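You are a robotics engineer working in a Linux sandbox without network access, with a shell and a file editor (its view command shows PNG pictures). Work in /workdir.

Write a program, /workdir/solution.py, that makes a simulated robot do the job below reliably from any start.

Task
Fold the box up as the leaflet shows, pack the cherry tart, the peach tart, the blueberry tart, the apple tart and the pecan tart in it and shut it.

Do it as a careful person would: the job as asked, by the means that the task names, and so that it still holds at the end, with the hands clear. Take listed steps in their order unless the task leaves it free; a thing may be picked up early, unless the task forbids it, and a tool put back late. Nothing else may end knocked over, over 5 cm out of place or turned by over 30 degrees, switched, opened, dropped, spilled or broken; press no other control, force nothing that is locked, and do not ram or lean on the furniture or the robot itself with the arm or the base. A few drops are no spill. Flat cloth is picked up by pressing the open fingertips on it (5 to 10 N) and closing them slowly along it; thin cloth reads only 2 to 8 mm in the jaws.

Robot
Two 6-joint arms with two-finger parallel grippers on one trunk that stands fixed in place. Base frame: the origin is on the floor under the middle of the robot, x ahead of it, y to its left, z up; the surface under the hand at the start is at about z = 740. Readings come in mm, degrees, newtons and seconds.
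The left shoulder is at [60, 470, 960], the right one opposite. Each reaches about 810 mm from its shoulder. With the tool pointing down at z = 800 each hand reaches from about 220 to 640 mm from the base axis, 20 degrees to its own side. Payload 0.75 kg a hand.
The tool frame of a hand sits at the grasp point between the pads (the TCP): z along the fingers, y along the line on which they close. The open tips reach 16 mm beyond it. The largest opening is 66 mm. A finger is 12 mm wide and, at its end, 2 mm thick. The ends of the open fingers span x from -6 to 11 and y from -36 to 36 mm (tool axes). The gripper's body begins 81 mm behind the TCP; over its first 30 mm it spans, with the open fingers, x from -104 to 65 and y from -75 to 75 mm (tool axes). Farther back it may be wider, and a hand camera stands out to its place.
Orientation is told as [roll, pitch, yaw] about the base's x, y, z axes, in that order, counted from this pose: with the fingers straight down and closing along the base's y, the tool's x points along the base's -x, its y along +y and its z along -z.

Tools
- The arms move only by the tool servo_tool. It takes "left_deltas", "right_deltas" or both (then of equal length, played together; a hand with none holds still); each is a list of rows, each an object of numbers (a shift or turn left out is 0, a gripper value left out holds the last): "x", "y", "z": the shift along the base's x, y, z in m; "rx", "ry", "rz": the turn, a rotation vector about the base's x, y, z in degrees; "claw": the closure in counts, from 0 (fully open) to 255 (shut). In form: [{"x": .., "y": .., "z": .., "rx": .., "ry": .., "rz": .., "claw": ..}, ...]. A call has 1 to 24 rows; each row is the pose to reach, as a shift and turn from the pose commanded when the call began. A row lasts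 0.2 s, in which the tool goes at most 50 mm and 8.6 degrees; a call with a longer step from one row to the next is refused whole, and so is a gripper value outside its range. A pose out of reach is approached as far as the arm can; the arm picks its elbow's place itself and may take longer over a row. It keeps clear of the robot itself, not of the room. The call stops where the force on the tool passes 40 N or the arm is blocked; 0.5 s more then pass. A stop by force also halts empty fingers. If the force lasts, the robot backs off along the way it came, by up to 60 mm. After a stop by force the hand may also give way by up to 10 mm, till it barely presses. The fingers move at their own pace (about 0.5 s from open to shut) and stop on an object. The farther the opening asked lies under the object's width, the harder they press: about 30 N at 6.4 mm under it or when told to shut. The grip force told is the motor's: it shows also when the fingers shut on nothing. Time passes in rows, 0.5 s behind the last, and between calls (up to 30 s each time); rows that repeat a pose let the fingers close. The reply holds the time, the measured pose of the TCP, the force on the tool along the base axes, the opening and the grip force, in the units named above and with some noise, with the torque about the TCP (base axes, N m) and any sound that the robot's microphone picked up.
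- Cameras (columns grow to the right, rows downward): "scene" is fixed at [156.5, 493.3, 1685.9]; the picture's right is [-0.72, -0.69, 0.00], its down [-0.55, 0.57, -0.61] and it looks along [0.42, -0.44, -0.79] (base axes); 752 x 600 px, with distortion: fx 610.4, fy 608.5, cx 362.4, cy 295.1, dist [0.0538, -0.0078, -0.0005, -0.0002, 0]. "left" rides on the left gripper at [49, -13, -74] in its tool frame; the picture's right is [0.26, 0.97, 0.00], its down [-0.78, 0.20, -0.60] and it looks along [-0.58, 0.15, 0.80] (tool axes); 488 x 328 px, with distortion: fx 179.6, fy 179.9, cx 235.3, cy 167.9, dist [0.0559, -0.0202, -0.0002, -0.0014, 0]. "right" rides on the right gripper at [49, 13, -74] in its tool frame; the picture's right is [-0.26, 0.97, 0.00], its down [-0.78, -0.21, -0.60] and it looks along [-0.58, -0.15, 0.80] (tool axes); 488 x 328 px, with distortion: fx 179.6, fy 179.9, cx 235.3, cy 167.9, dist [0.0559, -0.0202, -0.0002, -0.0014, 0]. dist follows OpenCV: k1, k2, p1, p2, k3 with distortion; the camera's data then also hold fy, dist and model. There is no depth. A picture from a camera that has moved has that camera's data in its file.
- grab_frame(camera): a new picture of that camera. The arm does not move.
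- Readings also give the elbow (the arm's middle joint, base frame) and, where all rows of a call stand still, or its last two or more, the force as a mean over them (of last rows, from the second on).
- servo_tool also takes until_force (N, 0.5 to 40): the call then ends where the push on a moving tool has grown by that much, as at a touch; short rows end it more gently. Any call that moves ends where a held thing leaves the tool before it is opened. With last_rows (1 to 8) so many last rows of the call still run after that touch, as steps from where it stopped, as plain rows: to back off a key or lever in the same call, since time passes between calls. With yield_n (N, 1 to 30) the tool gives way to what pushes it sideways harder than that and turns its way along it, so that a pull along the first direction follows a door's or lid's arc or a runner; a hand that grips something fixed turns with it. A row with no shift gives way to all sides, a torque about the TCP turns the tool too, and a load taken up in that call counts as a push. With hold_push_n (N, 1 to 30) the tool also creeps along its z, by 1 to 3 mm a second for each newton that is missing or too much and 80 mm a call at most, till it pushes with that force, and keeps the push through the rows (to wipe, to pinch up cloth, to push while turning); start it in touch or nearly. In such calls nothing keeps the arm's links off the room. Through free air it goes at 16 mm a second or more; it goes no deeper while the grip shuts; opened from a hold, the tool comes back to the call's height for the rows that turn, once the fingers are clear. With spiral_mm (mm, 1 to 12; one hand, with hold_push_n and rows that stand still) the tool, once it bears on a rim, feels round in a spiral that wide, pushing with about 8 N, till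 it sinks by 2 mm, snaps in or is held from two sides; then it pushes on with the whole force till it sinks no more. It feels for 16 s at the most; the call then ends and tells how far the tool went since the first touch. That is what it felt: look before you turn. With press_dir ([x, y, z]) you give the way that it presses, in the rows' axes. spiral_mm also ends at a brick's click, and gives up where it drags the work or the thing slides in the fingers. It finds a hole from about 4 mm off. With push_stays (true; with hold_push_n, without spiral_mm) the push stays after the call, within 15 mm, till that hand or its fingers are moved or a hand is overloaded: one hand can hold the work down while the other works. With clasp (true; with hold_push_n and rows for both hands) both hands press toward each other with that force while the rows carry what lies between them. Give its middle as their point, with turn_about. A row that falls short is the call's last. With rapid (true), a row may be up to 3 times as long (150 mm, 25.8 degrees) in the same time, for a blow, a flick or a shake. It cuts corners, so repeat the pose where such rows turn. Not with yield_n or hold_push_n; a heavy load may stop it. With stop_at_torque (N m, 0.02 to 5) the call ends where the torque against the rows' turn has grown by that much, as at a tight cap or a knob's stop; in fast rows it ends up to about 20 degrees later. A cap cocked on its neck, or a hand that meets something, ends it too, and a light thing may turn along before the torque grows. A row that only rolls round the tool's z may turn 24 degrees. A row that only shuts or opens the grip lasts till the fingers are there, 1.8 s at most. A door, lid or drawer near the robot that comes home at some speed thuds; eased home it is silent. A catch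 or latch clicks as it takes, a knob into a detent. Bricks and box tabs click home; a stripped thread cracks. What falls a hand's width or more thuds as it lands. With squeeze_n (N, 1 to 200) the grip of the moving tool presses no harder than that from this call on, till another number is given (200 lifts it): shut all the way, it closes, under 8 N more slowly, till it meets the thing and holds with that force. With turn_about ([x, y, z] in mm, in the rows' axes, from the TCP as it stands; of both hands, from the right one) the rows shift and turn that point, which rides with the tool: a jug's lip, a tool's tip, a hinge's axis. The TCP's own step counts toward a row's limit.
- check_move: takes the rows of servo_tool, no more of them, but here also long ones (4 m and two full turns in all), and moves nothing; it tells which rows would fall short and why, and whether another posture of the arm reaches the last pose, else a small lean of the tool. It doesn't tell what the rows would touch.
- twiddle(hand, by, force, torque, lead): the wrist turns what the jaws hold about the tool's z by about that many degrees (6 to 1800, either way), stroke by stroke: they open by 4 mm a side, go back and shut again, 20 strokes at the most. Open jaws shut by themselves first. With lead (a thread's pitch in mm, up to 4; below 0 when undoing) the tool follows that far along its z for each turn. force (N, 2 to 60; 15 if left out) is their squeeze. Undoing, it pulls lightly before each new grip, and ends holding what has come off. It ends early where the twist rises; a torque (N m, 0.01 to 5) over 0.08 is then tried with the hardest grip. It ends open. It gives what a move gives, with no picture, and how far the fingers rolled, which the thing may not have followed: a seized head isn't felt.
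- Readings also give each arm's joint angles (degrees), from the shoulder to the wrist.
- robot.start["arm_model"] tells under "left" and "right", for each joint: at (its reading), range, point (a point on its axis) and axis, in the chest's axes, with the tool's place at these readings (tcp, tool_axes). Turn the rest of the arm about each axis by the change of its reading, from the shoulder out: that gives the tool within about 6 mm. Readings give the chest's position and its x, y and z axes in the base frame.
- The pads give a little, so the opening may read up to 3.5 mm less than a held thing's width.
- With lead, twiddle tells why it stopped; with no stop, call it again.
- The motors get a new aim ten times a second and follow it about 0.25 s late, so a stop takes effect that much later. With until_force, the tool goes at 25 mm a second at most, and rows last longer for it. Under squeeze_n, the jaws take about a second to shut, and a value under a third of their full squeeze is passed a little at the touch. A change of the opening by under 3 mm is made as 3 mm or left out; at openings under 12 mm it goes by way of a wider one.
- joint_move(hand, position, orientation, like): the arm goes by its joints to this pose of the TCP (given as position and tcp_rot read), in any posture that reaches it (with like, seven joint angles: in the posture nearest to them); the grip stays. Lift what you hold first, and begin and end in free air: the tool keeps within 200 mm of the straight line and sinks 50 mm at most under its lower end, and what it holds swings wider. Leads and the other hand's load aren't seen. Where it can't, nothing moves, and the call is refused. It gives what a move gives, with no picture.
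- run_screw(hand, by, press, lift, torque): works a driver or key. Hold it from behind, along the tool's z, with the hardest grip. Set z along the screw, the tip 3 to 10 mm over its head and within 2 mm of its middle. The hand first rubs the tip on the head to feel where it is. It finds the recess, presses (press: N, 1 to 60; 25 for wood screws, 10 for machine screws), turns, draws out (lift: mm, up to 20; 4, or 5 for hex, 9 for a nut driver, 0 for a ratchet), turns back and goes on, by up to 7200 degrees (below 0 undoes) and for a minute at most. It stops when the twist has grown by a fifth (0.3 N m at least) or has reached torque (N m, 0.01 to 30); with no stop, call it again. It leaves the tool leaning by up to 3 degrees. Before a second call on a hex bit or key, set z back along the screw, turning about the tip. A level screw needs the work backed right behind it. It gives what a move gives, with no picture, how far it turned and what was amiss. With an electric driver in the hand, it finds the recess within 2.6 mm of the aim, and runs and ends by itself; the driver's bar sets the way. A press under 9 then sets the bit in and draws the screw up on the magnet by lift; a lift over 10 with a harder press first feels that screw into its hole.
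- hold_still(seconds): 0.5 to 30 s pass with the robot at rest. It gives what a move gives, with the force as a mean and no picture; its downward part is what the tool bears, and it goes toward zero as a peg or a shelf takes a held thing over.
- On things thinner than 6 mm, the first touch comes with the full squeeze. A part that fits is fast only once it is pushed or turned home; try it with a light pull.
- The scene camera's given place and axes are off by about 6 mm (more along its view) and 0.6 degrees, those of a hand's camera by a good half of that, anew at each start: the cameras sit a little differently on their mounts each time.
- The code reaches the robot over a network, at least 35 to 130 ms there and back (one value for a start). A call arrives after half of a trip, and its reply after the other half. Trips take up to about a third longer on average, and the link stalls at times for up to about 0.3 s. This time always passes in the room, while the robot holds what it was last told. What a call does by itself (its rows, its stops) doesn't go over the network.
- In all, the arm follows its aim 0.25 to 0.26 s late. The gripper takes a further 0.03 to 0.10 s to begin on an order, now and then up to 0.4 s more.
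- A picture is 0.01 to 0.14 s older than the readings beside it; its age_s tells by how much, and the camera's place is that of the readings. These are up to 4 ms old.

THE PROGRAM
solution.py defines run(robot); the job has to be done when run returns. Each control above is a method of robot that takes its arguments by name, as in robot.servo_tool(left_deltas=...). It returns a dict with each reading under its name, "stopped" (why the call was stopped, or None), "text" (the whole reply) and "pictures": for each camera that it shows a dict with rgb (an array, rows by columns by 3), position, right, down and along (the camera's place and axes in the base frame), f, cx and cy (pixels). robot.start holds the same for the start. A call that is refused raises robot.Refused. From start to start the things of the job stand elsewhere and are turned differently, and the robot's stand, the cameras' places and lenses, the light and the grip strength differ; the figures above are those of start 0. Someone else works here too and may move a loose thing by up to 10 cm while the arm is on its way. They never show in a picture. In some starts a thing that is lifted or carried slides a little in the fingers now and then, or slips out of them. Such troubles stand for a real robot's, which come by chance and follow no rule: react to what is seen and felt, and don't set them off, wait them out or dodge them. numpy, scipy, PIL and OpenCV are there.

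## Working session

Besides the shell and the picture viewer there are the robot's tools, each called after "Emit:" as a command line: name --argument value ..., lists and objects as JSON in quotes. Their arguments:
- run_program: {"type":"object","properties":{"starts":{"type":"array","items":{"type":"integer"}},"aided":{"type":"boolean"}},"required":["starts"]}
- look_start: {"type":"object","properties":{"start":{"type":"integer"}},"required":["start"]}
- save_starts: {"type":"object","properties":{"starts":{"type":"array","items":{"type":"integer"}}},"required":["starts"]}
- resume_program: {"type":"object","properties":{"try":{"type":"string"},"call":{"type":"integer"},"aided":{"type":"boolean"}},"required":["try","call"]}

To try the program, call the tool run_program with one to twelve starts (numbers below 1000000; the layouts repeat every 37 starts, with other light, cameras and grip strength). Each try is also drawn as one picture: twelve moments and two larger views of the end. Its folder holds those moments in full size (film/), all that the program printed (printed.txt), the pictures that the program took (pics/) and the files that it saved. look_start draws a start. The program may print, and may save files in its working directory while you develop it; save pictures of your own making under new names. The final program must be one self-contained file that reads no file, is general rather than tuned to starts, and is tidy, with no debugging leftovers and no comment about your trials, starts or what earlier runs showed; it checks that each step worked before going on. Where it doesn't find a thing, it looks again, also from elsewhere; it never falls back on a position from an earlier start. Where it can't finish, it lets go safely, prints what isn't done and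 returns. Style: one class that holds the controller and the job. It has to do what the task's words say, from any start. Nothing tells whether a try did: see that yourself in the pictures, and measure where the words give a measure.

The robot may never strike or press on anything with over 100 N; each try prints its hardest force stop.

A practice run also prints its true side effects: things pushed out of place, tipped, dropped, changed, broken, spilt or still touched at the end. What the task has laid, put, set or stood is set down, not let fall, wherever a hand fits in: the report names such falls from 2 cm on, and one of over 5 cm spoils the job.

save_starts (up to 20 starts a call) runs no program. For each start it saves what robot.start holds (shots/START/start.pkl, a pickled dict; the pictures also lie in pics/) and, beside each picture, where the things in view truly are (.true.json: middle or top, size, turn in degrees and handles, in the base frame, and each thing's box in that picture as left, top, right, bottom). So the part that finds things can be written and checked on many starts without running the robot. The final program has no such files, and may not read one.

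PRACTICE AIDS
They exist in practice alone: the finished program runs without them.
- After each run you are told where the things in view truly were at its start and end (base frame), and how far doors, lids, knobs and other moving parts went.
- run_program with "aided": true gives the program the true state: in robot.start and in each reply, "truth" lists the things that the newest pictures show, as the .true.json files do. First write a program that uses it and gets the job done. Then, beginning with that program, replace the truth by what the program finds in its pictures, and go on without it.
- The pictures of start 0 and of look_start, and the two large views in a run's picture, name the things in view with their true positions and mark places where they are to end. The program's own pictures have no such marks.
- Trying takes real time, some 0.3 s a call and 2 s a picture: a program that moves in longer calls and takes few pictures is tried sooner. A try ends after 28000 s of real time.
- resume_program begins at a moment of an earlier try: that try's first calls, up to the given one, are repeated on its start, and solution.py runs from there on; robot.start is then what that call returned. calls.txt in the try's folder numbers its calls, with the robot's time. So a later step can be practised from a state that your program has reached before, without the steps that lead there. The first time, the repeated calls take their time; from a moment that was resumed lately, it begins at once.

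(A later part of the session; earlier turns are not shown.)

```bash
cd /workdir && cat src/f_steps.py
```

```text
    # ---- Holding and shifting the box ----

    def end_of(self, hand):
        """The sign of the box's y at the end where a hand works."""
        return -1 if hand == self.front else 1

    def lengthwise(self, hand, tilt, upright=True, skew=0.0):
        """Tool axes for fingers that point along the box from the hand's own end.

        Upright jaws have one finger above the other; skew turns the fingers away from the robot."""
        azimuth = -self.end_of(hand) * (90 + skew * self.near)
        return facing(azimuth, tilt, 90 * SIDE[hand] * upright)

    def hold(self, hand, force=16.0, x=0.0, looking=True):
        """Press the box's floor on the table; once the front wall stands, from over that wall."""
        y, tilt = (10, 28) if hand == self.front and self.angles['front'] > 30 else (45, 35)
        y += 15 * (x != 0 or self.angles['front ear', 1] > 60 and hand == self.back)
        spot = vec(x, y * self.end_of(hand), CARD)
        way = self.to_base([spot, spot + 90 * Z])
        R = max((self.lengthwise(hand, tilt + more, skew=15 + 2 * more) for more in (0, -4, 4, -8, 8)),
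                key=lambda R: min(ease(hand, way, self.axes @ R), 5))
        self.press(hand, *spot[:2], R, force, looking)

    def stand_back(self, hand, distance=190.0, height=130.0):
        self.let_up(hand)
        self.travel(hand, (0, distance * self.end_of(hand), height), self.lengthwise(hand, 30), height=height)

    def stages_to(self, goal):
        """Places for the box in small steps from where it is to a goal."""
        change = vec(*goal[:2] - self.box[:2], wrap(goal[2] - self.box[2]))
        count = int(max(np.hypot(*change[:2]) / 6, abs(change[2]) / 2, 4))
        return [self.box + change * min(step / count, 1) for step in range(1, count + 3)]

    def slide_blank(self, goal):
        """Slide the blank over the table under two hands that press on it."""
        spots, turns = {self.front: -120 * Y, self.back: 150 * Y}, {}
        for hand in HANDS:
            self.let_up(hand)
        for hand, spot in spots.items():
            way = [in_base(box, spot + height * Z) for box in (self.box, goal) for height in (0, 90)]
            self.press(hand, *spot[:2], self.axes.T @ easy_axes(hand, way, range(10, 43, 4)), 7)
        for hand in HANDS:
            spots[hand], turns[hand] = vec(*self.aimed(hand)[:2], CARD + 1), self.arms[hand].goal[1]
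        rows = {hand: [] for hand in HANDS}
        for box in self.stages_to(goal):
            shifts = {hand: in_base(box, spot) - self.to_base(spot) for hand, spot in spots.items()}
            self.set_frame(*box)
            for hand, shift in shifts.items():
                rows[hand].append(self.rows(hand, spots[hand], self.axes.T @ turns[hand])[-1])
                rows[hand][-1].force = 2.8 * shift / (np.linalg.norm(shift) + 0.5) - 7 * Z
        self.play(rows)
        for hand in HANDS:
            self.let_up(hand)

    def slide_tray(self, goal):
        """Slide the box over the table by its locked front wall."""
        hand, grip = self.front, vec(0, -91.5, 42)
        R = self.lengthwise(hand, 4)
        self.make_way(hand)
        self.let_up(hand)
        self.approach(hand, grip, R, GRASP, 34, height=100)
        self.move(hand, grip, tip=GRASP, opening=0, least=6, squeeze_n=20)
        rows = []
        for box in self.stages_to(goal):
            self.set_frame(*box)
            rows.append(self.rows(hand, grip + 2 * Z, R, GRASP)[-1])
        self.play({hand: rows})
        self.attempt(hand, grip, tip=GRASP)
        self.release(hand, 34)

    def shift(self, x, y, skew):
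        """Bring the box to a place, square to the robot but for a skew that turns its front end inward."""
        goal = vec(x, y, 90 + (90 + skew) * self.near)
        for attempt in range(3):
            if np.hypot(*self.box[:2] - goal[:2]) < 12 and abs(wrap(goal[2] - self.box[2])) < 3:
                return
            if self.angles['front'] < 10:
                self.slide_blank(goal)
            else:
                self.slide_tray(goal)
            self.inspect(self.front)
        self.expect(np.hypot(*self.box[:2] - goal[:2]) < 25, 'the box does not slide to its place')

    def make_way(self, hand):
        """Take the other hand away from the box, unless it is clear of it."""
        other = HANDS[hand == 'left']
        if abs(self.aimed(other)[1]) < 180 or self.aimed(other)[2] < 50:
            self.stand_back(other, 200 if other == self.front else 400, self.headroom() + 15)

    def choose_lane(self, front_end, back_end, best):
        """Choose the y at which to keep the box, so that its ends stay clear of the tarts and their boards."""
        def merit(y):
            places = [(middle[:2] - (400, y)) * -self.near for middle in self.tarts.values()]
            room = [np.linalg.norm(place - np.clip(place, (-110, front_end), (110, back_end))) for place in places]
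            return min([70, *room]) - abs(y * self.near - best) / 20

        self.lane = max(np.arange(-20, 141, 5) * self.near, key=merit)

    def slip_beneath(self, hand, x, y):
        """Get a lower finger under a flat panel's edge while the other hand tips the box up by a side."""
        other, k, end = HANDS[hand == 'left'], self.near, self.end_of(hand)
        low, R = (3, SIDE[hand], 16), self.lengthwise(other, 32, upright=False)
        self.stand_back(hand, abs(y) + 20, 80)
        self.let_up(other)
        grip, pivot, tipped = vec(91.5 * k, -30 * end, 34), vec(-91.5 * k, 0, 0), about_y(-7 * k)
        self.approach(other, grip + 45 * Z, R, GRASP, 56, height=85)
        self.travel(hand, (x, y + 12 * end, 14), self.lengthwise(hand, 42), low, WIDE, height=60)
        self.move(other, grip, tip=GRASP, step=15)
        self.move(other, grip, tip=GRASP, opening=0, least=4)
        self.move(other, pivot + tipped @ (grip - pivot), tipped @ R, GRASP, step=5)
        self.move(hand, [(x, y + 10 * end, 5), (x, y - 8 * end, 5), (x, y - 15 * end, 11)], tip=low, step=5)
        self.attempt(other, grip, R, GRASP, step=5)
        self.move(other, grip, tip=GRASP, opening=50, least=2)
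        self.hold(other, looking=False)
        return low

    # ---- Folding ----

    def lift_ear(self, k):
        """Pick a flat front ear up by friction on its edge and get the lower finger under it."""
        hand, ear, edge = self.front, ('front ear', k), (113 * k, -152.2)
        low = (3, SIDE[hand], 16)
        for attempt in range(6):
            spot, height = vec(edge[0], edge[1] - 1, 0), 11 if attempt and self.aimed(hand)[2] < 80 else 80
            self.approach(hand, spot - 5 * Y + 11 * Z, self.lengthwise(hand, 9), low, WIDE, height)
            self.move(hand, spot - 5 * Y + 3 * Z, tip=low, step=3)
            spot[2] = self.touch_down(hand, low)
            self.move(hand, spot, tip=low, step=1)
            self.move(hand, spot, tip=low, force=3.5 * Y, least=4)
            self.move(hand, spot + 2 * Z, tip=low, step=0.3)
            arc = [spot + 58.7 * vec(0, 1 - cos(a), sin(a)) for a in np.linspace(5, 32, 5)]
            self.move(hand, arc, tip=low, force=vec(0, 2.6, -1), step=1.7)
            self.wait(1)
            self.move(hand, spot + vec(0, -12, 20), self.lengthwise(hand, 30), low, force=(0, 0, 0), step=5)
            self.angles[ear] = 8
            self.look(hand, ear)
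            if self.angles[ear] > 5:
                self.move(hand, spot + vec(0, -12, 20), self.lengthwise(hand, 30), low)
                self.move(hand, spot + vec((0, -7, 6), (0, -4, 2), (0, 5, 2), (0, 12, 5)), tip=low, step=3)
                return low
        raise RuntimeError('an ear cannot be picked up')

    def start_side(self, k):
        """Raise a side by its front ear until it stays a little up."""
        hand, side, ear = self.front, ('side', k), ('front ear', k)
        low = self.lift_ear(k)
        bend = 56 if k == self.near else 50
        R = self.lengthwise(hand, 90 - bend) @ about_y(-10 * k * self.near)
        turns = np.arange(0, 51, 5)
        grips = [on_panel(ear, {side: a, ear: bend}, 118 * k, -135) for a in turns]
        axes = np.array([folded(side, {side: a})[0] @ R for a in turns])
        self.move(hand, [on_panel(ear, {ear: a}, 118 * k, -130, 0) for a in (15, 30, 40)], tip=low, step=6)
        self.move(hand, grips[0], R, GRASP, opening=0, step=5)
        self.move(hand, grips[1:], axes[1:], GRASP, step=5)
        self.wait(2)
        self.move(hand, grips[-1], tip=GRASP, opening=40, least=3)
        self.move(hand, grips[-1] - 45 * axes[-1][:, 2] + 20 * Z, tip=GRASP, step=12)
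        self.angles.update({side: 22, ear: 30})

    def flatten_ear(self, k):
        """Press a front ear back, as it would land on the front wall when its side goes over."""
        hand, side, ear = self.front, ('side', k), ('front ear', k)
        spot = on_panel(ear, {side: self.angles[side] - 3}, 103 * k, -140, CARD)
        self.travel(hand, spot + vec(0, 10, 45), self.lengthwise(hand, 25), opening=0, height=70)
        self.move(hand, [spot + vec(0, 3, 15), spot], step=5)
        self.move(hand, spot, force=(0, 0, -3), least=3)
        self.let_up(hand)
        self.angles.update({side: 15, ear: 10})
        self.look(hand, side, ear)

    def overfold_side(self, k):
        """Push a side far over and keep it there, so that it springs back to upright."""
        hand, side, inward = self.front, ('side', k), -k * X
        R, outer = about_y(4 * k) @ self.lengthwise(hand, 25, upright=False), (8, -k, 16)

        def rim(a):
            return np.maximum(on_panel(side, {side: a}, 139.8 * k, -65, 0) + vec(-k, 0, -12), (-200, -200, 2))

        def face(a):
            return on_panel(side, {side: a}, 127 * k, -65, 0)

        start = self.angles[side]
        self.approach(hand, rim(start) - 7 * inward, R, outer, WIDE, height=70)
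        self.move(hand, rim(start), tip=outer, force=1.5 * inward, step=2)
        self.move(hand, [rim(a) for a in np.linspace(start + 4, max(75, start + 8), 9)], tip=outer, step=2.5)
        self.move(hand, [face(a) for a in np.linspace(90, 145, 7)], tip=outer, step=4,
                  force=9 * (inward * sin(150) + Z * cos(150)))
        self.wait(12)
        self.move(hand, [face(a) for a in range(140, 89, -10)] + [(106 * k, -65, 42), (108 * k, -65, 80)],
                  tip=outer, force=(0, 0, 0), step=10)
        self.angles.update({side: 90, ('front ear', k): -8, ('back ear', k): -20})
        self.look(hand, side, ('front ear', k), ('back ear', k))

    def fold_side(self, k):
        side, ear = ('side', k), ('front ear', k)
        self.shift(412 if k == self.near else 378, self.lane, 4)
        if self.angles[side] < 10:
            self.hold(self.back, x=55 * k)
            self.start_side(k)
        for attempt in range(2):
            if self.angles[side] < 40 and self.angles[ear] > 15:
                self.flatten_ear(k)
        if 10 <= self.angles[side] < 80:
            self.hold(self.back)
            self.overfold_side(k)
        self.expect(self.angles[side] >= 80, 'a side does not stand')

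    def fold_ear(self, hand, k):
        """Sweep an ear in with one finger and keep it there past the right angle."""
        end, other = self.end_of(hand), HANDS[hand == 'left']
        ear, outer = ('front ear' if end < 0 else 'back ear', k), (3, k * end, 16)
        R = self.lengthwise(hand, 42 if k != self.near and end > 0 else 32, upright=False)

        def spot(a, r=40.0):
            return vec(k * (94 - r * sin(a)), end * (93.5 + r * cos(a)), 16)

        turns = np.linspace(-30, 140, 12)
        self.shift(392, self.lane, 1)
        if not np.any(self.arms[other].force):
            self.stand_back(hand)
            self.hold(other, 10)
        self.approach(hand, spot(-55, 44), about_y(2 * k) @ R, outer, WIDE, height=70)
        self.move(hand, [spot(a) for a in turns], np.array([about_y(k * min(2, 12 - a / 6)) @ R for a in turns]),
                  outer, np.interp(turns, (30, 90), (WIDE, 30)), step=8)
        self.wait(5)
        self.move(hand, [spot(120), spot(100), spot(80), spot(72) + 60 * Z], tip=outer, step=15)
        self.angles[ear] = 87
        self.look(hand, ear)
        self.expect(self.angles[ear] > 76, 'an ear does not stay in')

    def raise_front(self):
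        hand = self.front
        low = self.slip_beneath(hand, 20 * self.near, -196.8)
        turns = np.arange(10, 91, 10)
        arc = [on_panel('inner', {'front': a, 'top': a / 12, 'inner': a / 12}, (20 - a / 5) * self.near, -177, 0)
               for a in turns]
        self.move(hand, arc, np.array([self.lengthwise(hand, max(42 - a / 4, 28)) for a in turns]), low, step=8)
        self.wait(3)
        self.move(hand, [(0, -135, 85), (0, -160, 125)], tip=low, step=12)
        self.angles.update(front=50, top=1, inner=1)
        self.inspect(hand, 'front', 'inner')
        self.expect(self.angles['front'] > 35, 'the front wall does not stay up')

    def roll_front(self):
        """Roll the inner wall over the ears with the upper finger, while the lower one backs the front wall."""
        hand = self.front
        high, low = (3, -SIDE[hand], 16), (3, SIDE[hand], 16)
        if self.angles['top'] + self.angles['inner'] < 45:
            turns = np.linspace(26, 159, 12)
            self.move(hand, [(0, -190, 125), (0, -185, 65)], self.lengthwise(hand, 28), high, 24, step=20)
            self.move(hand, [(0, -150, 72), (0, -125, 81), (0, -100, 86)], tip=high, step=8)
        else:
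            turns = np.linspace(98, 159, 6)
            self.travel(hand, (0, -140, 28), self.lengthwise(hand, 58), low, WIDE, height=110)
            self.move(hand, (0, -99, 30), tip=low, step=6)
        tilts = np.interp(turns, (90, 150), (28, -20))
        arc = np.array([on_panel('inner', {'front': 90, 'top': min(0.8 * a, 95), 'inner': a - min(0.8 * a, 95)},
                                 0, -189, 0) for a in turns])
        gapes = np.where(tilts > 0, (arc[:, 1] + 99) / cos(tilts),
                         (arc[:, 1] + 99) * cos(tilts) + (arc[:, 2] - 50) * sin(tilts))
        self.attempt(hand, arc, np.array([self.lengthwise(hand, t) for t in tilts]), high, np.maximum(gapes, 24),
                     force=(0, -1, -3), step=5)
        # Jaws that lean back lift the wall as they close, so that its tabs slide over the floor.
        self.attempt(hand, (0, -88, 18), tip=high, opening=19, force=(0, 0, 0), step=1.5, least=8, squeeze_n=25)
        self.attempt(hand, self.aimed(hand), opening=0, least=6, squeeze_n=13)
        self.attempt(hand, (0, -93, 25), self.lengthwise(hand, -3), step=3)
        self.attempt(hand, (0, -93, 21), force=(0, 0, -10), step=1, least=6)
        self.release(hand, 40)
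        self.move(hand, (0, -92, 64), step=15)
        self.angles.update(front=90, top=80, inner=99)
        self.inspect(hand, 'front', 'top', 'inner')

    def seat_front(self):
        """Press the rolled wall down, so that its tabs go home."""
        hand = self.front
        self.travel(hand, (0, -89, 60), self.lengthwise(hand, 4, upright=False), opening=0)
        self.attempt(hand, (0, -89, 51.5), step=3)
        self.attempt(hand, (0, -89, 51.5), force=(0, 0, -24), least=10)
        self.let_up(hand)
        self.angles.update(front=89, top=89, inner=90)
        self.inspect(hand, 'front', 'top', 'inner')

    def fold_front(self):
        def rolled():
            return self.angles['front'] > 80 and self.angles['top'] + self.angles['inner'] > 160

        if self.angles['front'] < 35:
            self.shift(392, self.lane, 1)
            self.raise_front()
        if not np.any(self.arms[self.back].force):
            self.hold(self.back)
        if not rolled():
            self.roll_front()
        if rolled():
            self.seat_front()
        self.expect(rolled(), 'the front wall does not lock')

    def wing_grip(self, k, angles):
        """Place and axes for a pinch on the front end of a wing."""
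        wing = ('wing', k)
        flat = facing(-90 - 21 * k, 90, 90 * SIDE[self.back] * k * self.near)
        return on_panel(wing, angles, 117 * k, 299), folded(wing, angles)[0] @ flat

    def follow(self, hand, poses, **how):
        self.move(hand, [pose[0] for pose in poses], np.array([pose[1] for pose in poses]), GRASP, **how)

    def raise_back(self):
        """Lift the lid by its near wing and stand the back wall up.  The wing stays in the fingers."""
        hand, k = self.back, self.near
        low = self.slip_beneath(hand, 110 * k, 312.6)
        self.move(hand, [on_panel(('wing', k), {'back': 0.6 * a, 'lid': 0.4 * a}, 112 * k, 290, 0)
                         for a in range(8, 41, 8)], tip=low, step=10)
        self.follow(hand, [self.wing_grip(k, {'back': 32, 'lid': 18})], opening=0, step=6)
        self.follow(hand, [self.wing_grip(k, {'back': 32 + 58 * t, 'lid': 18 - 15 * t})
                           for t in np.linspace(0.1, 1, 10)], step=12)
        self.wait(6)
        self.follow(hand, [self.wing_grip(k, {'back': a, 'lid': 0}) for a in (80, 70, 60)], step=15)
        self.angles.update(back=60, lid=0)

    def turn_wing(self, k):
        """Turn a pinched wing over, lower the lid and let go."""
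        hand, wing = self.back, ('wing', k)
        start = vec(self.angles['back'], self.angles['lid'], 0)
        self.follow(hand, [self.wing_grip(k, dict(zip(('back', 'lid', wing), angles)))
                           for angles in np.linspace(start, (60, 0, 130), 14)[1:]], step=12)
        self.wait(4)
        back = [self.wing_grip(k, {'back': 60 - 15 * t, 'lid': -6 * t, wing: 130 - 45 * t})
                for t in np.linspace(0.2, 1, 5)]
        self.follow(hand, back, step=12)
        self.move(hand, back[-1][0], tip=GRASP, opening=44, least=3)
        self.move(hand, back[-1][0] - 100 * back[-1][1][:, 2], tip=GRASP, step=15)
        self.angles.update({wing: 75, 'back': 36, 'lid': -1})
        self.look(hand, 'back', 'lid', wing)

    def squeeze_wing(self, k):
        """Squeeze a wing down on the lid between the jaws, so that it springs back to just past upright."""
        hand, wing = self.back, ('wing', k)
        roll = -SIDE[hand]
        under, rest = (3, -roll, 16), dict(self.angles)
        lifted = {'back': rest['back'] + 8, 'lid': rest['lid'] + 6}

        def pose(angles, lean, y=292.0, below=1.0):
            return (on_panel('lid', angles, 63.5 * k, y, -below),
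                    folded(wing, {**angles, wing: 180 - lean})[0] @ facing(-90, 90, 90 * roll))

        def follow(poses, **how):
            self.move(hand, [p[0] for p in poses], np.array([p[1] for p in poses]), under, **how)

        leans, gapes = (50, 35, 15, 0, 0), (64, 48, 35, 25, 13)
        self.swing(hand, *pose(rest, 65, 400, 28), under, WIDE)
        follow([pose(rest, 65, below=28), pose(lifted, 65, below=5)], step=15)
        follow([pose(lifted, lean) for lean in leans], opening=gapes, step=5)
        self.wait(7)
        follow([pose(lifted, lean) for lean in leans[-2::-1]] + [pose(rest, 55, below=28)],
               opening=(*gapes[-2::-1], WIDE), step=12)
        follow([pose(rest, 55, 400, 28)], step=20)
        self.angles[wing] = 91
        self.inspect(hand, 'back', 'lid', wing)

    def take(self, hand, grip):
        """Come along the fingers to a grip on a panel that stands free, and pinch it."""
        point, R = grip()
        self.travel(hand, point - 75 * R[:, 2], R, GRASP, WIDE, height=point[2] + 75)
        self.look(hand, 'back', 'lid')
        point, R = grip()
        self.follow(hand, [(point - 45 * R[:, 2], R), (point, R)], step=15)
        self.move(hand, point, tip=GRASP, opening=0, least=4)

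    def fold_wing(self, k):
        wing = ('wing', k)
        self.shift(*(400, self.lane, 8) if k == self.near else (365, 0, 0))
        if self.angles['back'] < 15:
            self.raise_back()
            self.turn_wing(k)
        elif not np.any(self.arms[self.front].force):
            self.hold(self.front)
        if self.angles[wing] < 55:
            self.take(self.back, lambda: self.wing_grip(k, self.angles))
            self.turn_wing(k)
        for attempt in range(2):
            if 55 <= self.angles[wing] < 86:
                self.squeeze_wing(k)
        self.expect(self.angles[wing] > 83, 'a wing does not stand')

    def fold_flap(self):
        hand = self.back

        def grip(angles):
            return on_panel('flap', angles, 0, 360), folded('flap', angles)[0] @ self.lengthwise(hand, 90)

        if not np.any(self.arms[self.front].force):
            self.hold(self.front)
        self.take(hand, lambda: grip(self.angles))
        poses = [grip({**self.angles, 'flap': a}) for a in np.linspace(self.angles['flap'] + 10, 100, 10)]
        self.follow(hand, poses, step=12)
        self.wait(3)
        self.follow(hand, poses[-2:4:-1], step=15)
        self.move(hand, poses[5][0], tip=GRASP, opening=40, least=3)
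        self.move(hand, poses[5][0] - 60 * poses[5][1][:, 2], tip=GRASP, step=15)
        self.angles['flap'] = 55
        self.look(hand, 'back', 'lid', 'flap')
        self.expect(self.angles['flap'] > 42, 'the flap does not stay bent')
```

```bash
cd /workdir && cat src/a_vision.py src/a_wtarts.py; cat tools/mk.sh; cmp <(cat src/[a-z]_*.py) solution.py
```

```text
# ---- Seeing the box: its model's edges are matched with the pictures' ----

def solid(panel, outline, top=CARD, white=True):
    """A convex piece of the blank: its planes, which of them are white, and points along its edges."""
    corners = np.c_[outline, np.zeros(len(outline))]
    creases = [PANELS[other][1:3] for other in PANELS if other != 'floor' and panel in (other, PANELS[other][0])]
    planes, points = [(*Z, top, white), (*-Z, 0, white)], []
    for a, b in zip(corners, np.roll(corners, -1, 0)):
        along, count = unit(b - a), int(np.linalg.norm(b - a) / 5)
        normal = np.cross(along, Z) * np.sign(np.cross(along, Z) @ (a - corners.mean(0)))
        planes.append((*normal, normal @ a, any(abs((a + b) / 2 @ n - at) < 1.7 for n, at in creases)))
        points += [(*a + (b - a) * (i + 0.5) / count + z * Z, *along) for i in range(count) for z in (0, CARD)]
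    return list(PANELS).index(panel), np.array(planes), np.array(points)


SOLIDS = [solid(panel, PANELS[panel][3]) for panel in PANELS]
for sign in (-1, 1):
    SOLIDS += [solid('inner', vec((33.7, -196.7), (34.5, -199.8), (67, -199.8), (67.8, -196.7)) * (sign, 1)),
               solid('floor', vec((32, -91.2), (32, -86.9), (68.8, -86.9), (68.8, -91.2)) * (sign, 1), 3.05, False)]
SAMPLES = np.vstack([points for _, _, points in SOLIDS])
OWNERS = np.concatenate([np.full(len(points), owner) for owner, _, points in SOLIDS])
DIRECTIONS = 12


def picture(camera, data, q):
    """A picture with its lens, and for each direction how plainly white card gives way to brown."""
    rgb = data['rgb'].astype(np.float32)
    red, blue = (cv2.GaussianBlur(rgb[..., channel], (0, 0), 0.7) + 6 for channel in (0, 2))
    hue = cv2.GaussianBlur(np.log(red / blue), (0, 0), 1.0)
    fall, browning = (np.dstack([cv2.Sobel(image, -1, 1, 0), cv2.Sobel(image, -1, 0, 1)]) / 8
                      for image in (-blue, hue))
    steepness = np.linalg.norm(fall, axis=2) + 1e-6
    fall /= steepness[..., None]
    strength = steepness / cv2.GaussianBlur(blue, (0, 0), 4) * np.clip((fall * browning).sum(2) / 0.025, 0, 1) / 0.08
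    edges = np.array([strength * np.maximum(fall @ np.float32((cos(a), sin(a))), 0) ** 6
                      for a in np.arange(DIRECTIONS) * 360 / DIRECTIONS])
    light = rgb.max(2) / np.percentile(rgb.max(2), 90)
    dark = (light < 0.25) | (light < 0.42) & (hue < np.median(hue[light > 0.9]) + 0.12)
    robot = cv2.dilate(cv2.morphologyEx(dark.astype(np.uint8), cv2.MORPH_OPEN, np.ones((7, 7))), np.ones((5, 5)))
    clear = np.pad(robot[2:-2, 2:-2] == 0, 2)
    lens = np.array([[data['f'], 0, data['cx']], [0, data['fy'], data['cy']], [0, 0, 1]])
    return SimpleNamespace(camera=camera, q=q, rgb=rgb, edges=edges * clear, clear=clear, lens=lens,
                           distortion=vec(*data['dist']), widened={})


def camera_pose(shot, belief):
    """A camera's place and axes in the base frame."""
    p, R = (np.zeros(3), np.eye(3)) if shot.q is None else forward(shot.camera, shot.q + belief['bias', shot.camera])
    mount = belief['mount', shot.camera]
    return p + R @ mount[:3], R @ belief['axes', shot.camera] @ turn(mount[3:])


def project(shot, belief, points):
    """The pixels of points in the base frame; far outside the picture for what lies behind."""
    eye, axes = camera_pose(shot, belief)
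    x, y, z = np.moveaxis((points - eye) @ axes, -1, 0)
    x, y = x / np.maximum(z, 1e-3), y / np.maximum(z, 1e-3)
    k1, k2, p1, p2, _ = shot.distortion
    r2 = np.minimum(x * x + y * y, 3.2)
    grow = 1 + r2 * (k1 + k2 * r2)
    return np.stack([x * grow + 2 * p1 * x * y + p2 * (r2 + 2 * x * x),
                     y * grow + 2 * p2 * x * y + p1 * (r2 + 2 * y * y)], -1) * np.diag(shot.lens)[:2] + shot.lens[:2, 2]


def at_pixels(image, pixels, *layer):
    """An image's values at the nearest pixels; those outside get the border's."""
    column, row = np.moveaxis(np.clip(pixels + 0.5, 0, vec(*image.shape[:-3:-1]) - 1).astype(int), -1, 0)
    return image[(*layer, row, column)]


def in_base(box, points):
    return points @ about_z(box[2]).T + vec(*box[:2], TABLE)


def placed(belief):
    """The rotation and the shift of every panel."""
    return tuple(map(np.array, zip(*(folded(panel, belief) for panel in PANELS))))


def edge_ends(placing, chosen, signs=1):
    """Points on the box's edges and their neighbours 1 mm along them, in the box frame."""
    R, shift = placing[0][OWNERS[chosen]], placing[1][OWNERS[chosen]]
    points = np.einsum('nij,nj->ni', R, SAMPLES[chosen, :3]) + shift
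    return np.array([points, points + (np.einsum('nij,nj->in', R, SAMPLES[chosen, 3:]) * signs).T])


def cast(eye, rays, placing):
    """How far rays get before they meet the box, and whether they meet it where it is white."""
    depth, white = np.full(len(rays), np.inf), np.zeros(len(rays), bool)
    for owner, planes, _ in SOLIDS:
        normals = planes[:, :3] @ placing[0][owner].T
        rate = normals @ rays.T + 1e-12
        reach = (planes[:, 3] + normals @ (placing[1][owner] - eye))[:, None] / rate
        entries = np.where(rate < 0, reach, -np.inf)
        entry = entries.max(0)
        met = (entry > 0) & (entry < depth) & (entry < np.where(rate > 0, reach, np.inf).min(0))
        depth[met], white[met] = entry[met], planes[entries[:, met].argmax(0), 4]
    return depth, white


def expected_edges(shot, belief, chosen=None):
    """The samples at which a camera should see white meet brown, and which way round."""
    chosen = np.arange(len(SAMPLES)) if chosen is None else chosen
    placing, box = placed(belief), belief['box']
    eye = (camera_pose(shot, belief)[0] - vec(*box[:2], TABLE)) @ about_z(box[2])
    points, ahead = edge_ends(placing, chosen)
    distance = np.linalg.norm(points - eye, axis=1)
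    rays = (points - eye) / distance[:, None]
    across = np.cross(rays, ahead - points)
    across *= 0.6 / shot.lens[0, 0] / (np.linalg.norm(across, axis=1, keepdims=True) + 1e-9)
    depth, white = (a.reshape(2, -1) for a in cast(eye, np.vstack([rays - across, rays + across]), placing))
    seen = (white[0] != white[1]) & (depth.min(0) > distance - 6)
    return chosen[seen], np.where(white[0], 1, -1)[seen]


def edge_pixels(shot, belief, ends):
    """Where edges show, their normals toward the brown side, the nearest direction, and their weights."""
    pixels, ahead = project(shot, belief, ends)
    along = ahead - pixels
    length = np.linalg.norm(along, axis=-1) + 1e-9
    normals = along[..., ::-1] * (-1, 1) / length[..., None]
    direction = np.rint(heading(np.moveaxis(normals, -1, 0)) * DIRECTIONS / 360).astype(int) % DIRECTIONS
    return pixels, normals, direction, np.minimum(length, 1) * at_pixels(shot.clear, pixels)


def support(shot, belief, ends, leeway):
    """How well a picture bears edges out, given some mm of leeway."""
    distance = np.linalg.norm(camera_pose(shot, belief)[0] - in_base(belief['box'], np.zeros(3)))
    leeway = int(np.ceil(leeway * shot.lens[0, 0] / max(distance, 180)))
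    if leeway not in shot.widened:
        disc = cv2.getStructuringElement(cv2.MORPH_ELLIPSE, (2 * leeway + 1,) * 2)
        shot.widened[leeway] = np.array([cv2.GaussianBlur(cv2.dilate(np.minimum(layer, 1), disc), (0, 0), leeway / 2)
                                         for layer in shot.edges])
    pixels, _, direction, weights = edge_pixels(shot, belief, ends)
    return np.sum(weights * (at_pixels(shot.widened[leeway], pixels, direction) - 0.3), axis=-1)


def carried_by(panels):
    """Which samples lie on some panels or on those that hang from them."""
    def carried(panel):
        return panel is not None and (panel in panels or carried(PANELS[panel][0]))

    return np.array([carried(panel) for panel in PANELS])[OWNERS]


def search_place(shots, belief, reach, swing, step, doubtful=()):
    """The box's place, out of a grid round the believed one, that the pictures bear out best."""
    shifts = np.arange(-(reach // step), reach // step + 1) * step
    shifts = np.array([(x, y, 0) for x in shifts for y in shifts])
    turns = np.arange(-(swing * 3 // step), swing * 3 // step + 1) * step / 3
    scores = np.zeros((len(turns), len(shifts)))
    sure = np.flatnonzero(~carried_by(doubtful))
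    for shot in shots:
        chosen, signs = expected_edges(shot, belief, sure)
        every = len(chosen) // 150 + 1
        ends = edge_ends(placed(belief), chosen[::every], signs[::every])
        for row, yaw in zip(scores, turns):
            trials = in_base(belief['box'] + yaw * Z, ends)[:, None] + shifts[:, None]
            row += every * support(shot, belief, trials, 0.7 * step)
    row, column = np.unravel_index(scores.argmax(), scores.shape)
    return {**belief, 'box': belief['box'] + shifts[column] + turns[row] * Z}, scores.max()


def search_angles(shots, belief, grid, leeway):
    """The angles of some panels, out of a grid, that the pictures bear out best."""
    samples = np.flatnonzero(carried_by(grid))[::3]

    def score(trial):
        return sum(support(shot, trial, in_base(trial['box'], edge_ends(
            placed(trial), *expected_edges(shot, trial, samples))), leeway) for shot in shots)

    return max(({**belief, **dict(zip(grid, angles))} for angles in product(*grid.values())), key=score)


def match(shot, belief, reach):
    """For each edge that should show, the best edge in the picture within some pixels of it."""
    chosen, signs = expected_edges(shot, belief)
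    ends = in_base(belief['box'], edge_ends(placed(belief), chosen, signs))
    pixels, normals, direction, weights = edge_pixels(shot, belief, ends)
    steps = np.arange(-reach, reach + 0.1, 0.5)
    lines = (pixels[:, None] + normals[:, None] * steps[:, None]).astype(np.float32)
    profiles = np.zeros(lines.shape[:2])
    for layer in np.unique(direction):
        own = lines[direction == layer]
        profiles[direction == layer] = cv2.remap(shot.edges[layer], own[..., 0], own[..., 1], cv2.INTER_CUBIC)
    before, peaks, after = profiles[:, :-2], profiles[:, 1:-1], profiles[:, 2:]
    merit = np.minimum(peaks, 1) * (peaks >= before) * (peaks > after) * (1 - 0.6 * (steps[1:-1] / reach) ** 2)
    best = np.arange(len(merit)), merit.argmax(1)
    bend = np.minimum(before[best] - 2 * peaks[best] + after[best], -1e-6)
    offsets = steps[best[1] + 1] + np.clip((before[best] - after[best]) / bend / 4, -0.5, 0.5)
    kept = weights > 0
    return SimpleNamespace(shot=shot, chosen=chosen[kept], signs=signs[kept], normals=normals[kept],
                           targets=(pixels + normals * offsets[:, None])[kept], weights=weights[kept],
                           found=(merit[best] > 0.25)[kept])


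def misses(seen, belief, placing):
    points = in_base(belief['box'], edge_ends(placing, seen.chosen)[0])
    return np.sum((project(seen.shot, belief, points) - seen.targets) * seen.normals, axis=1)


def adjust(matches, belief, prior, spreads, noise, rounds=2):
    """Robust least squares on the entries of a belief that have a spread.  Also tells their errors."""
    widths = np.hstack(list(spreads.values()))
    cuts = np.cumsum([np.size(spread) for spread in spreads.values()])[:-1]
    x, x0 = (np.hstack([source[key] for key in spreads]) for source in (belief, prior))
    weights = np.concatenate([seen.weights * seen.found for seen in matches])

    def entries(x):
        return {key: part if len(part) > 1 else part[0] for key, part in zip(spreads, np.split(x, cuts))}

    def residuals(x):
        trial = {**belief, **entries(x)}
        placing = placed(trial)
        return np.concatenate([misses(seen, trial, placing) for seen in matches])

    for _ in range(rounds):
        r = residuals(x)
        J = np.array([residuals(x + 0.01 * step) - r for step in np.eye(len(x))]) / 0.01
        change = np.zeros(len(x))
        for _ in range(5):
            trust = weights / (noise ** 2 + (r + change @ J) ** 2) / 4
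            information = (J * trust) @ J.T + np.diag(widths ** -2.0)
            change = -np.linalg.solve(information, J @ (trust * r) + (x - x0) / widths ** 2)
        x = x + change
    return {**belief, **entries(x)}, entries(np.sqrt(np.diag(np.linalg.inv(information))))


def refine(shots, belief, prior, spreads, reaches=(6, 4, 2.5)):
    """Match and adjust in turns.  Tells the belief, its errors and the last matches."""
    for reach in reaches:
        matches = [match(shot, belief, reach) for shot in shots]
        belief, errors = adjust(matches, belief, prior, spreads, reach / 4, 1)
    return belief, errors, matches


def agreement(matches, belief, panels=PANELS):
    """How much edge of some panels lies where it should in the pictures, and how much should show."""
    placing, numbers = placed(belief), [list(PANELS).index(panel) for panel in panels]
    shown = [seen.weights * np.isin(OWNERS[seen.chosen], numbers) for seen in matches]
    return (sum(own @ (seen.found & (np.abs(misses(seen, belief, placing)) < 1.5)) for own, seen in zip(shown, matches)),
            sum(own.sum() for own in shown))


def track(shots, prior, panels, wide):
    """What new pictures tell of the box's place and of some panels, and the share of its edges that agree."""
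    belief, _ = search_place(shots, prior, *((120, 40, 8) if wide else (15, 5, 3)), panels)
    for panel in panels if wide else ():
        linked = [other for other in panels if panel in (other, PANELS[other][0])][:2]
        belief = search_angles(shots, belief, {other: np.arange(-20.0, 121, 10) for other in linked}, 7)
    for panel in panels:
        belief = search_angles(shots, belief, {panel: belief[panel] + vec(0, -4, 4, -8, 8, -12, 12)}, 3)
    spreads = {panel: 10 if panel in panels else 2 for panel in PANELS if panel in panels or prior[panel]}
    spreads['box'] = vec(10, 10, 4)
    for shot in shots:
        spreads.update({('bias', shot.camera): vec(0.05, 0.08, 0.1, 0.1, 0.15, 0.2)} if shot.camera in HANDS else
                       {('mount', shot.camera): vec(1, 1, 1, 0.05, 0.05, 0.05)})
    belief, errors, matches = refine(shots, belief, belief, spreads, (8, 6, 4, 2.5))
    good, shown = agreement(matches, belief)
    shares = [good / max(shown, 50) * (errors['box'].max() < 4)]
    if panels:
        good, shown = agreement(matches, belief, panels)
        shares.append(good / max(shown, 15) + 0.1)
    return belief, min(shares)


def calibrate(shots, nominal, central):
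    """Fit the flat blank, the arms' errors and the cameras' mounts to pictures from many places.

    Also tells how many of the pictures disagree with the result."""
    prior, _ = max((search_place([shot], nominal, 225, 180, 15) for shot in central), key=lambda found: found[1])
    matches = []
    for shot in shots:
        belief, _ = search_place([shot], prior, 60, 12, 8)
        spreads = {'box': vec(30, 30, 10), ('mount', shot.camera): vec(5, 5, 5, 1, 1, 1)}
        if shot.camera in HANDS:
            spreads['bias', shot.camera] = vec(1, 1, 1, 1, 1, 6)
        belief, _, seen = refine([shot], belief, belief, spreads, (10, 7, 5, 3, 2.5))
        good, shown = agreement(seen, belief)
        if good > max(60, 0.7 * shown):
            matches += seen
    if not matches:
        return prior, len(shots)
    spreads = {'box': vec(30, 30, 10), ('mount', 'scene'): vec(8, 8, 8, 1, 1, 1)}
    for hand in HANDS:
        spreads['bias', hand], spreads['mount', hand] = vec(0.6, 0.6, 0.8, 1.5, 1.5, 6), vec(2.5, 2.5, 4, 0.4, 0.4, 0.4)
    belief = prior
    for noise in (20, 5, 1.5):
        belief, _ = adjust(matches, belief, prior, spreads, noise, 1)
    belief, _, matches = refine(shots, belief, prior, spreads, (4, 2.5))
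    return belief, sum(good < 0.6 * shown - 20 for good, shown in (agreement([seen], belief) for seen in matches))


# ---- Seeing the tarts: a disc of filling in a ring of crust ----

FILLINGS = {'cherry': (112, 38, 38), 'peach': (195, 122, 42), 'blueberry': (50, 42, 56),
            'apple': (178, 152, 72), 'pecan': (85, 58, 43)}
CRUST, GROUND = (160, 120, 68), (140, 115, 80)
DISC, FACE = 20.5, 8.0  # the filling's radius, and its height over the tart's middle
ON_BOARD, ON_TABLE, IN_BOX = TABLE + 20, TABLE + 10, TABLE + 10 + CARD  # heights of a tart's middle


def tint(rgb):
    red, green, blue = np.moveaxis(np.log(np.maximum(rgb, 0) + 8), -1, 0)
    return np.float32([3 * (green - red), 1.5 * (blue - green), 0.6 * green])


def tint_at(shot, belief, points):
    return tint(cv2.remap(shot.rgb, project(shot, belief, points).astype(np.float32), None, cv2.INTER_LINEAR))


def measure_tart(shot, belief, name, middle):
    """Fit a circle to a filling near a place.

    Tells the share of the circle that shows, the tart's middle at the height given, and its middle
    as its apparent size has it."""
    contrast = tint(vec(*CRUST)) - tint(vec(*FILLINGS[name]))
    spokes = np.array([(cos(a), sin(a), 0) for a in range(0, 360, 9)])
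    design, circle = spokes + Z, vec(0, 0, DISC)
    for reach in (9, 5, 3):
        radii = np.r_[np.arange(10), circle[2] + np.arange(-reach - 1.5, reach + 1.6, 0.5)]
        points = middle + vec(*circle[:2], FACE) + spokes[:, None] * radii[:, None]
        crust = np.tensordot(contrast / (contrast @ contrast), tint_at(shot, belief, points), 1)
        crust = cv2.GaussianBlur(np.clip(crust[:, 10:] - np.median(crust[:, :10]), 0, 0.9), (5, 1), 0)
        rise = crust[:, 6:] - crust[:, :-6]
        lengths, plain = radii[13:-3][rise.argmax(1)] + spokes @ circle, rise.max(1) > 0.25
        for _ in range(5):
            trust = design.T * plain / (1 + ((lengths - design @ circle) / (reach / 3)) ** 2)
            circle += np.linalg.solve(trust @ design + np.eye(3) / 10, trust @ (lengths - design @ circle))
    eye, face = camera_pose(shot, belief)[0], middle + vec(*circle[:2], FACE)
    share = np.mean(plain & (np.abs(lengths - design @ circle) < 1.6)) * (abs(circle[2] - DISC) < 4.5)
    return share, face - FACE * Z, eye + (face - eye) * DISC / circle[2] - FACE * Z


def sight_tarts(shot, belief, middle, reach):
    """Each place within a square where a picture shows a filling: a score, the kind and the tart's middle."""
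    steps = np.arange(-reach - 30, reach + 30, 2.5)
    grid = middle + np.stack(np.meshgrid(steps, steps, 0.0, indexing='ij'), -1)[:, :, 0]
    r = np.hypot(*np.mgrid[-11:12, -11:12]) * 2.5
    weight = np.float32((r < 29) * np.where(r < 16, 0.4, 1))
    weight /= weight.sum()

    def mean(image, factor=1.0):
        return cv2.filter2D(image, -1, weight * factor)

    layers, sightings = tint_at(shot, belief, grid + FACE * Z), []
    variance = np.maximum(sum(mean(layer ** 2) - mean(layer) ** 2 for layer in layers), 0)
    for name, filling in FILLINGS.items():
        model = tint(np.dstack([np.interp(r, DISC + vec(-1, 2, 4, 6), channel)
                                for channel in zip(filling, CRUST, CRUST, GROUND)]))
        model -= np.sum(model * weight, axis=(1, 2), keepdims=True)
        expected = np.sum(model ** 2 * weight)
        likeness = sum(map(mean, layers, model)) / np.sqrt(expected * (variance + expected / 10))
        peaks = (likeness > 0.35) & (likeness == cv2.dilate(likeness, np.ones((15, 15))))
        for score, place in zip(likeness[peaks], grid[peaks]):
            share, place, _ = measure_tart(shot, belief, name, place)
            if share > 0.65:
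                sightings.append((score + share, name, place))
    return sightings


def name_tarts(sightings, names):
    """Give each name to one of the places sighted, by the look of the filling where that is possible."""
    found = {}
    for by_look in (True, False):
        for _, kind, place in sorted(sightings, key=lambda sighting: -sighting[0]):
            free = [name for name in names if name not in found and (name == kind or not by_look)]
            if free and all(np.linalg.norm(place - other) > 40 for other in found.values()):
                found[free[0]] = place
    return found
#!/bin/bash
# mk.sh [dev/state.py ...] : build with the dev harness
cd /workdir; cat src/[a-y]_*.py src/z_dev.py "$@" | sed "s/hand cannot reach its place')/hand cannot reach its place ' + str(asked.round()) + where())/" > solution.py; python3 -m pyflakes solution.py 2>/dev/null | head
/dev/fd/63 solution.py differ: byte 30625, line 638
```

```bash
cd /workdir && tools/mk.sh
```

```text
(no output)
```

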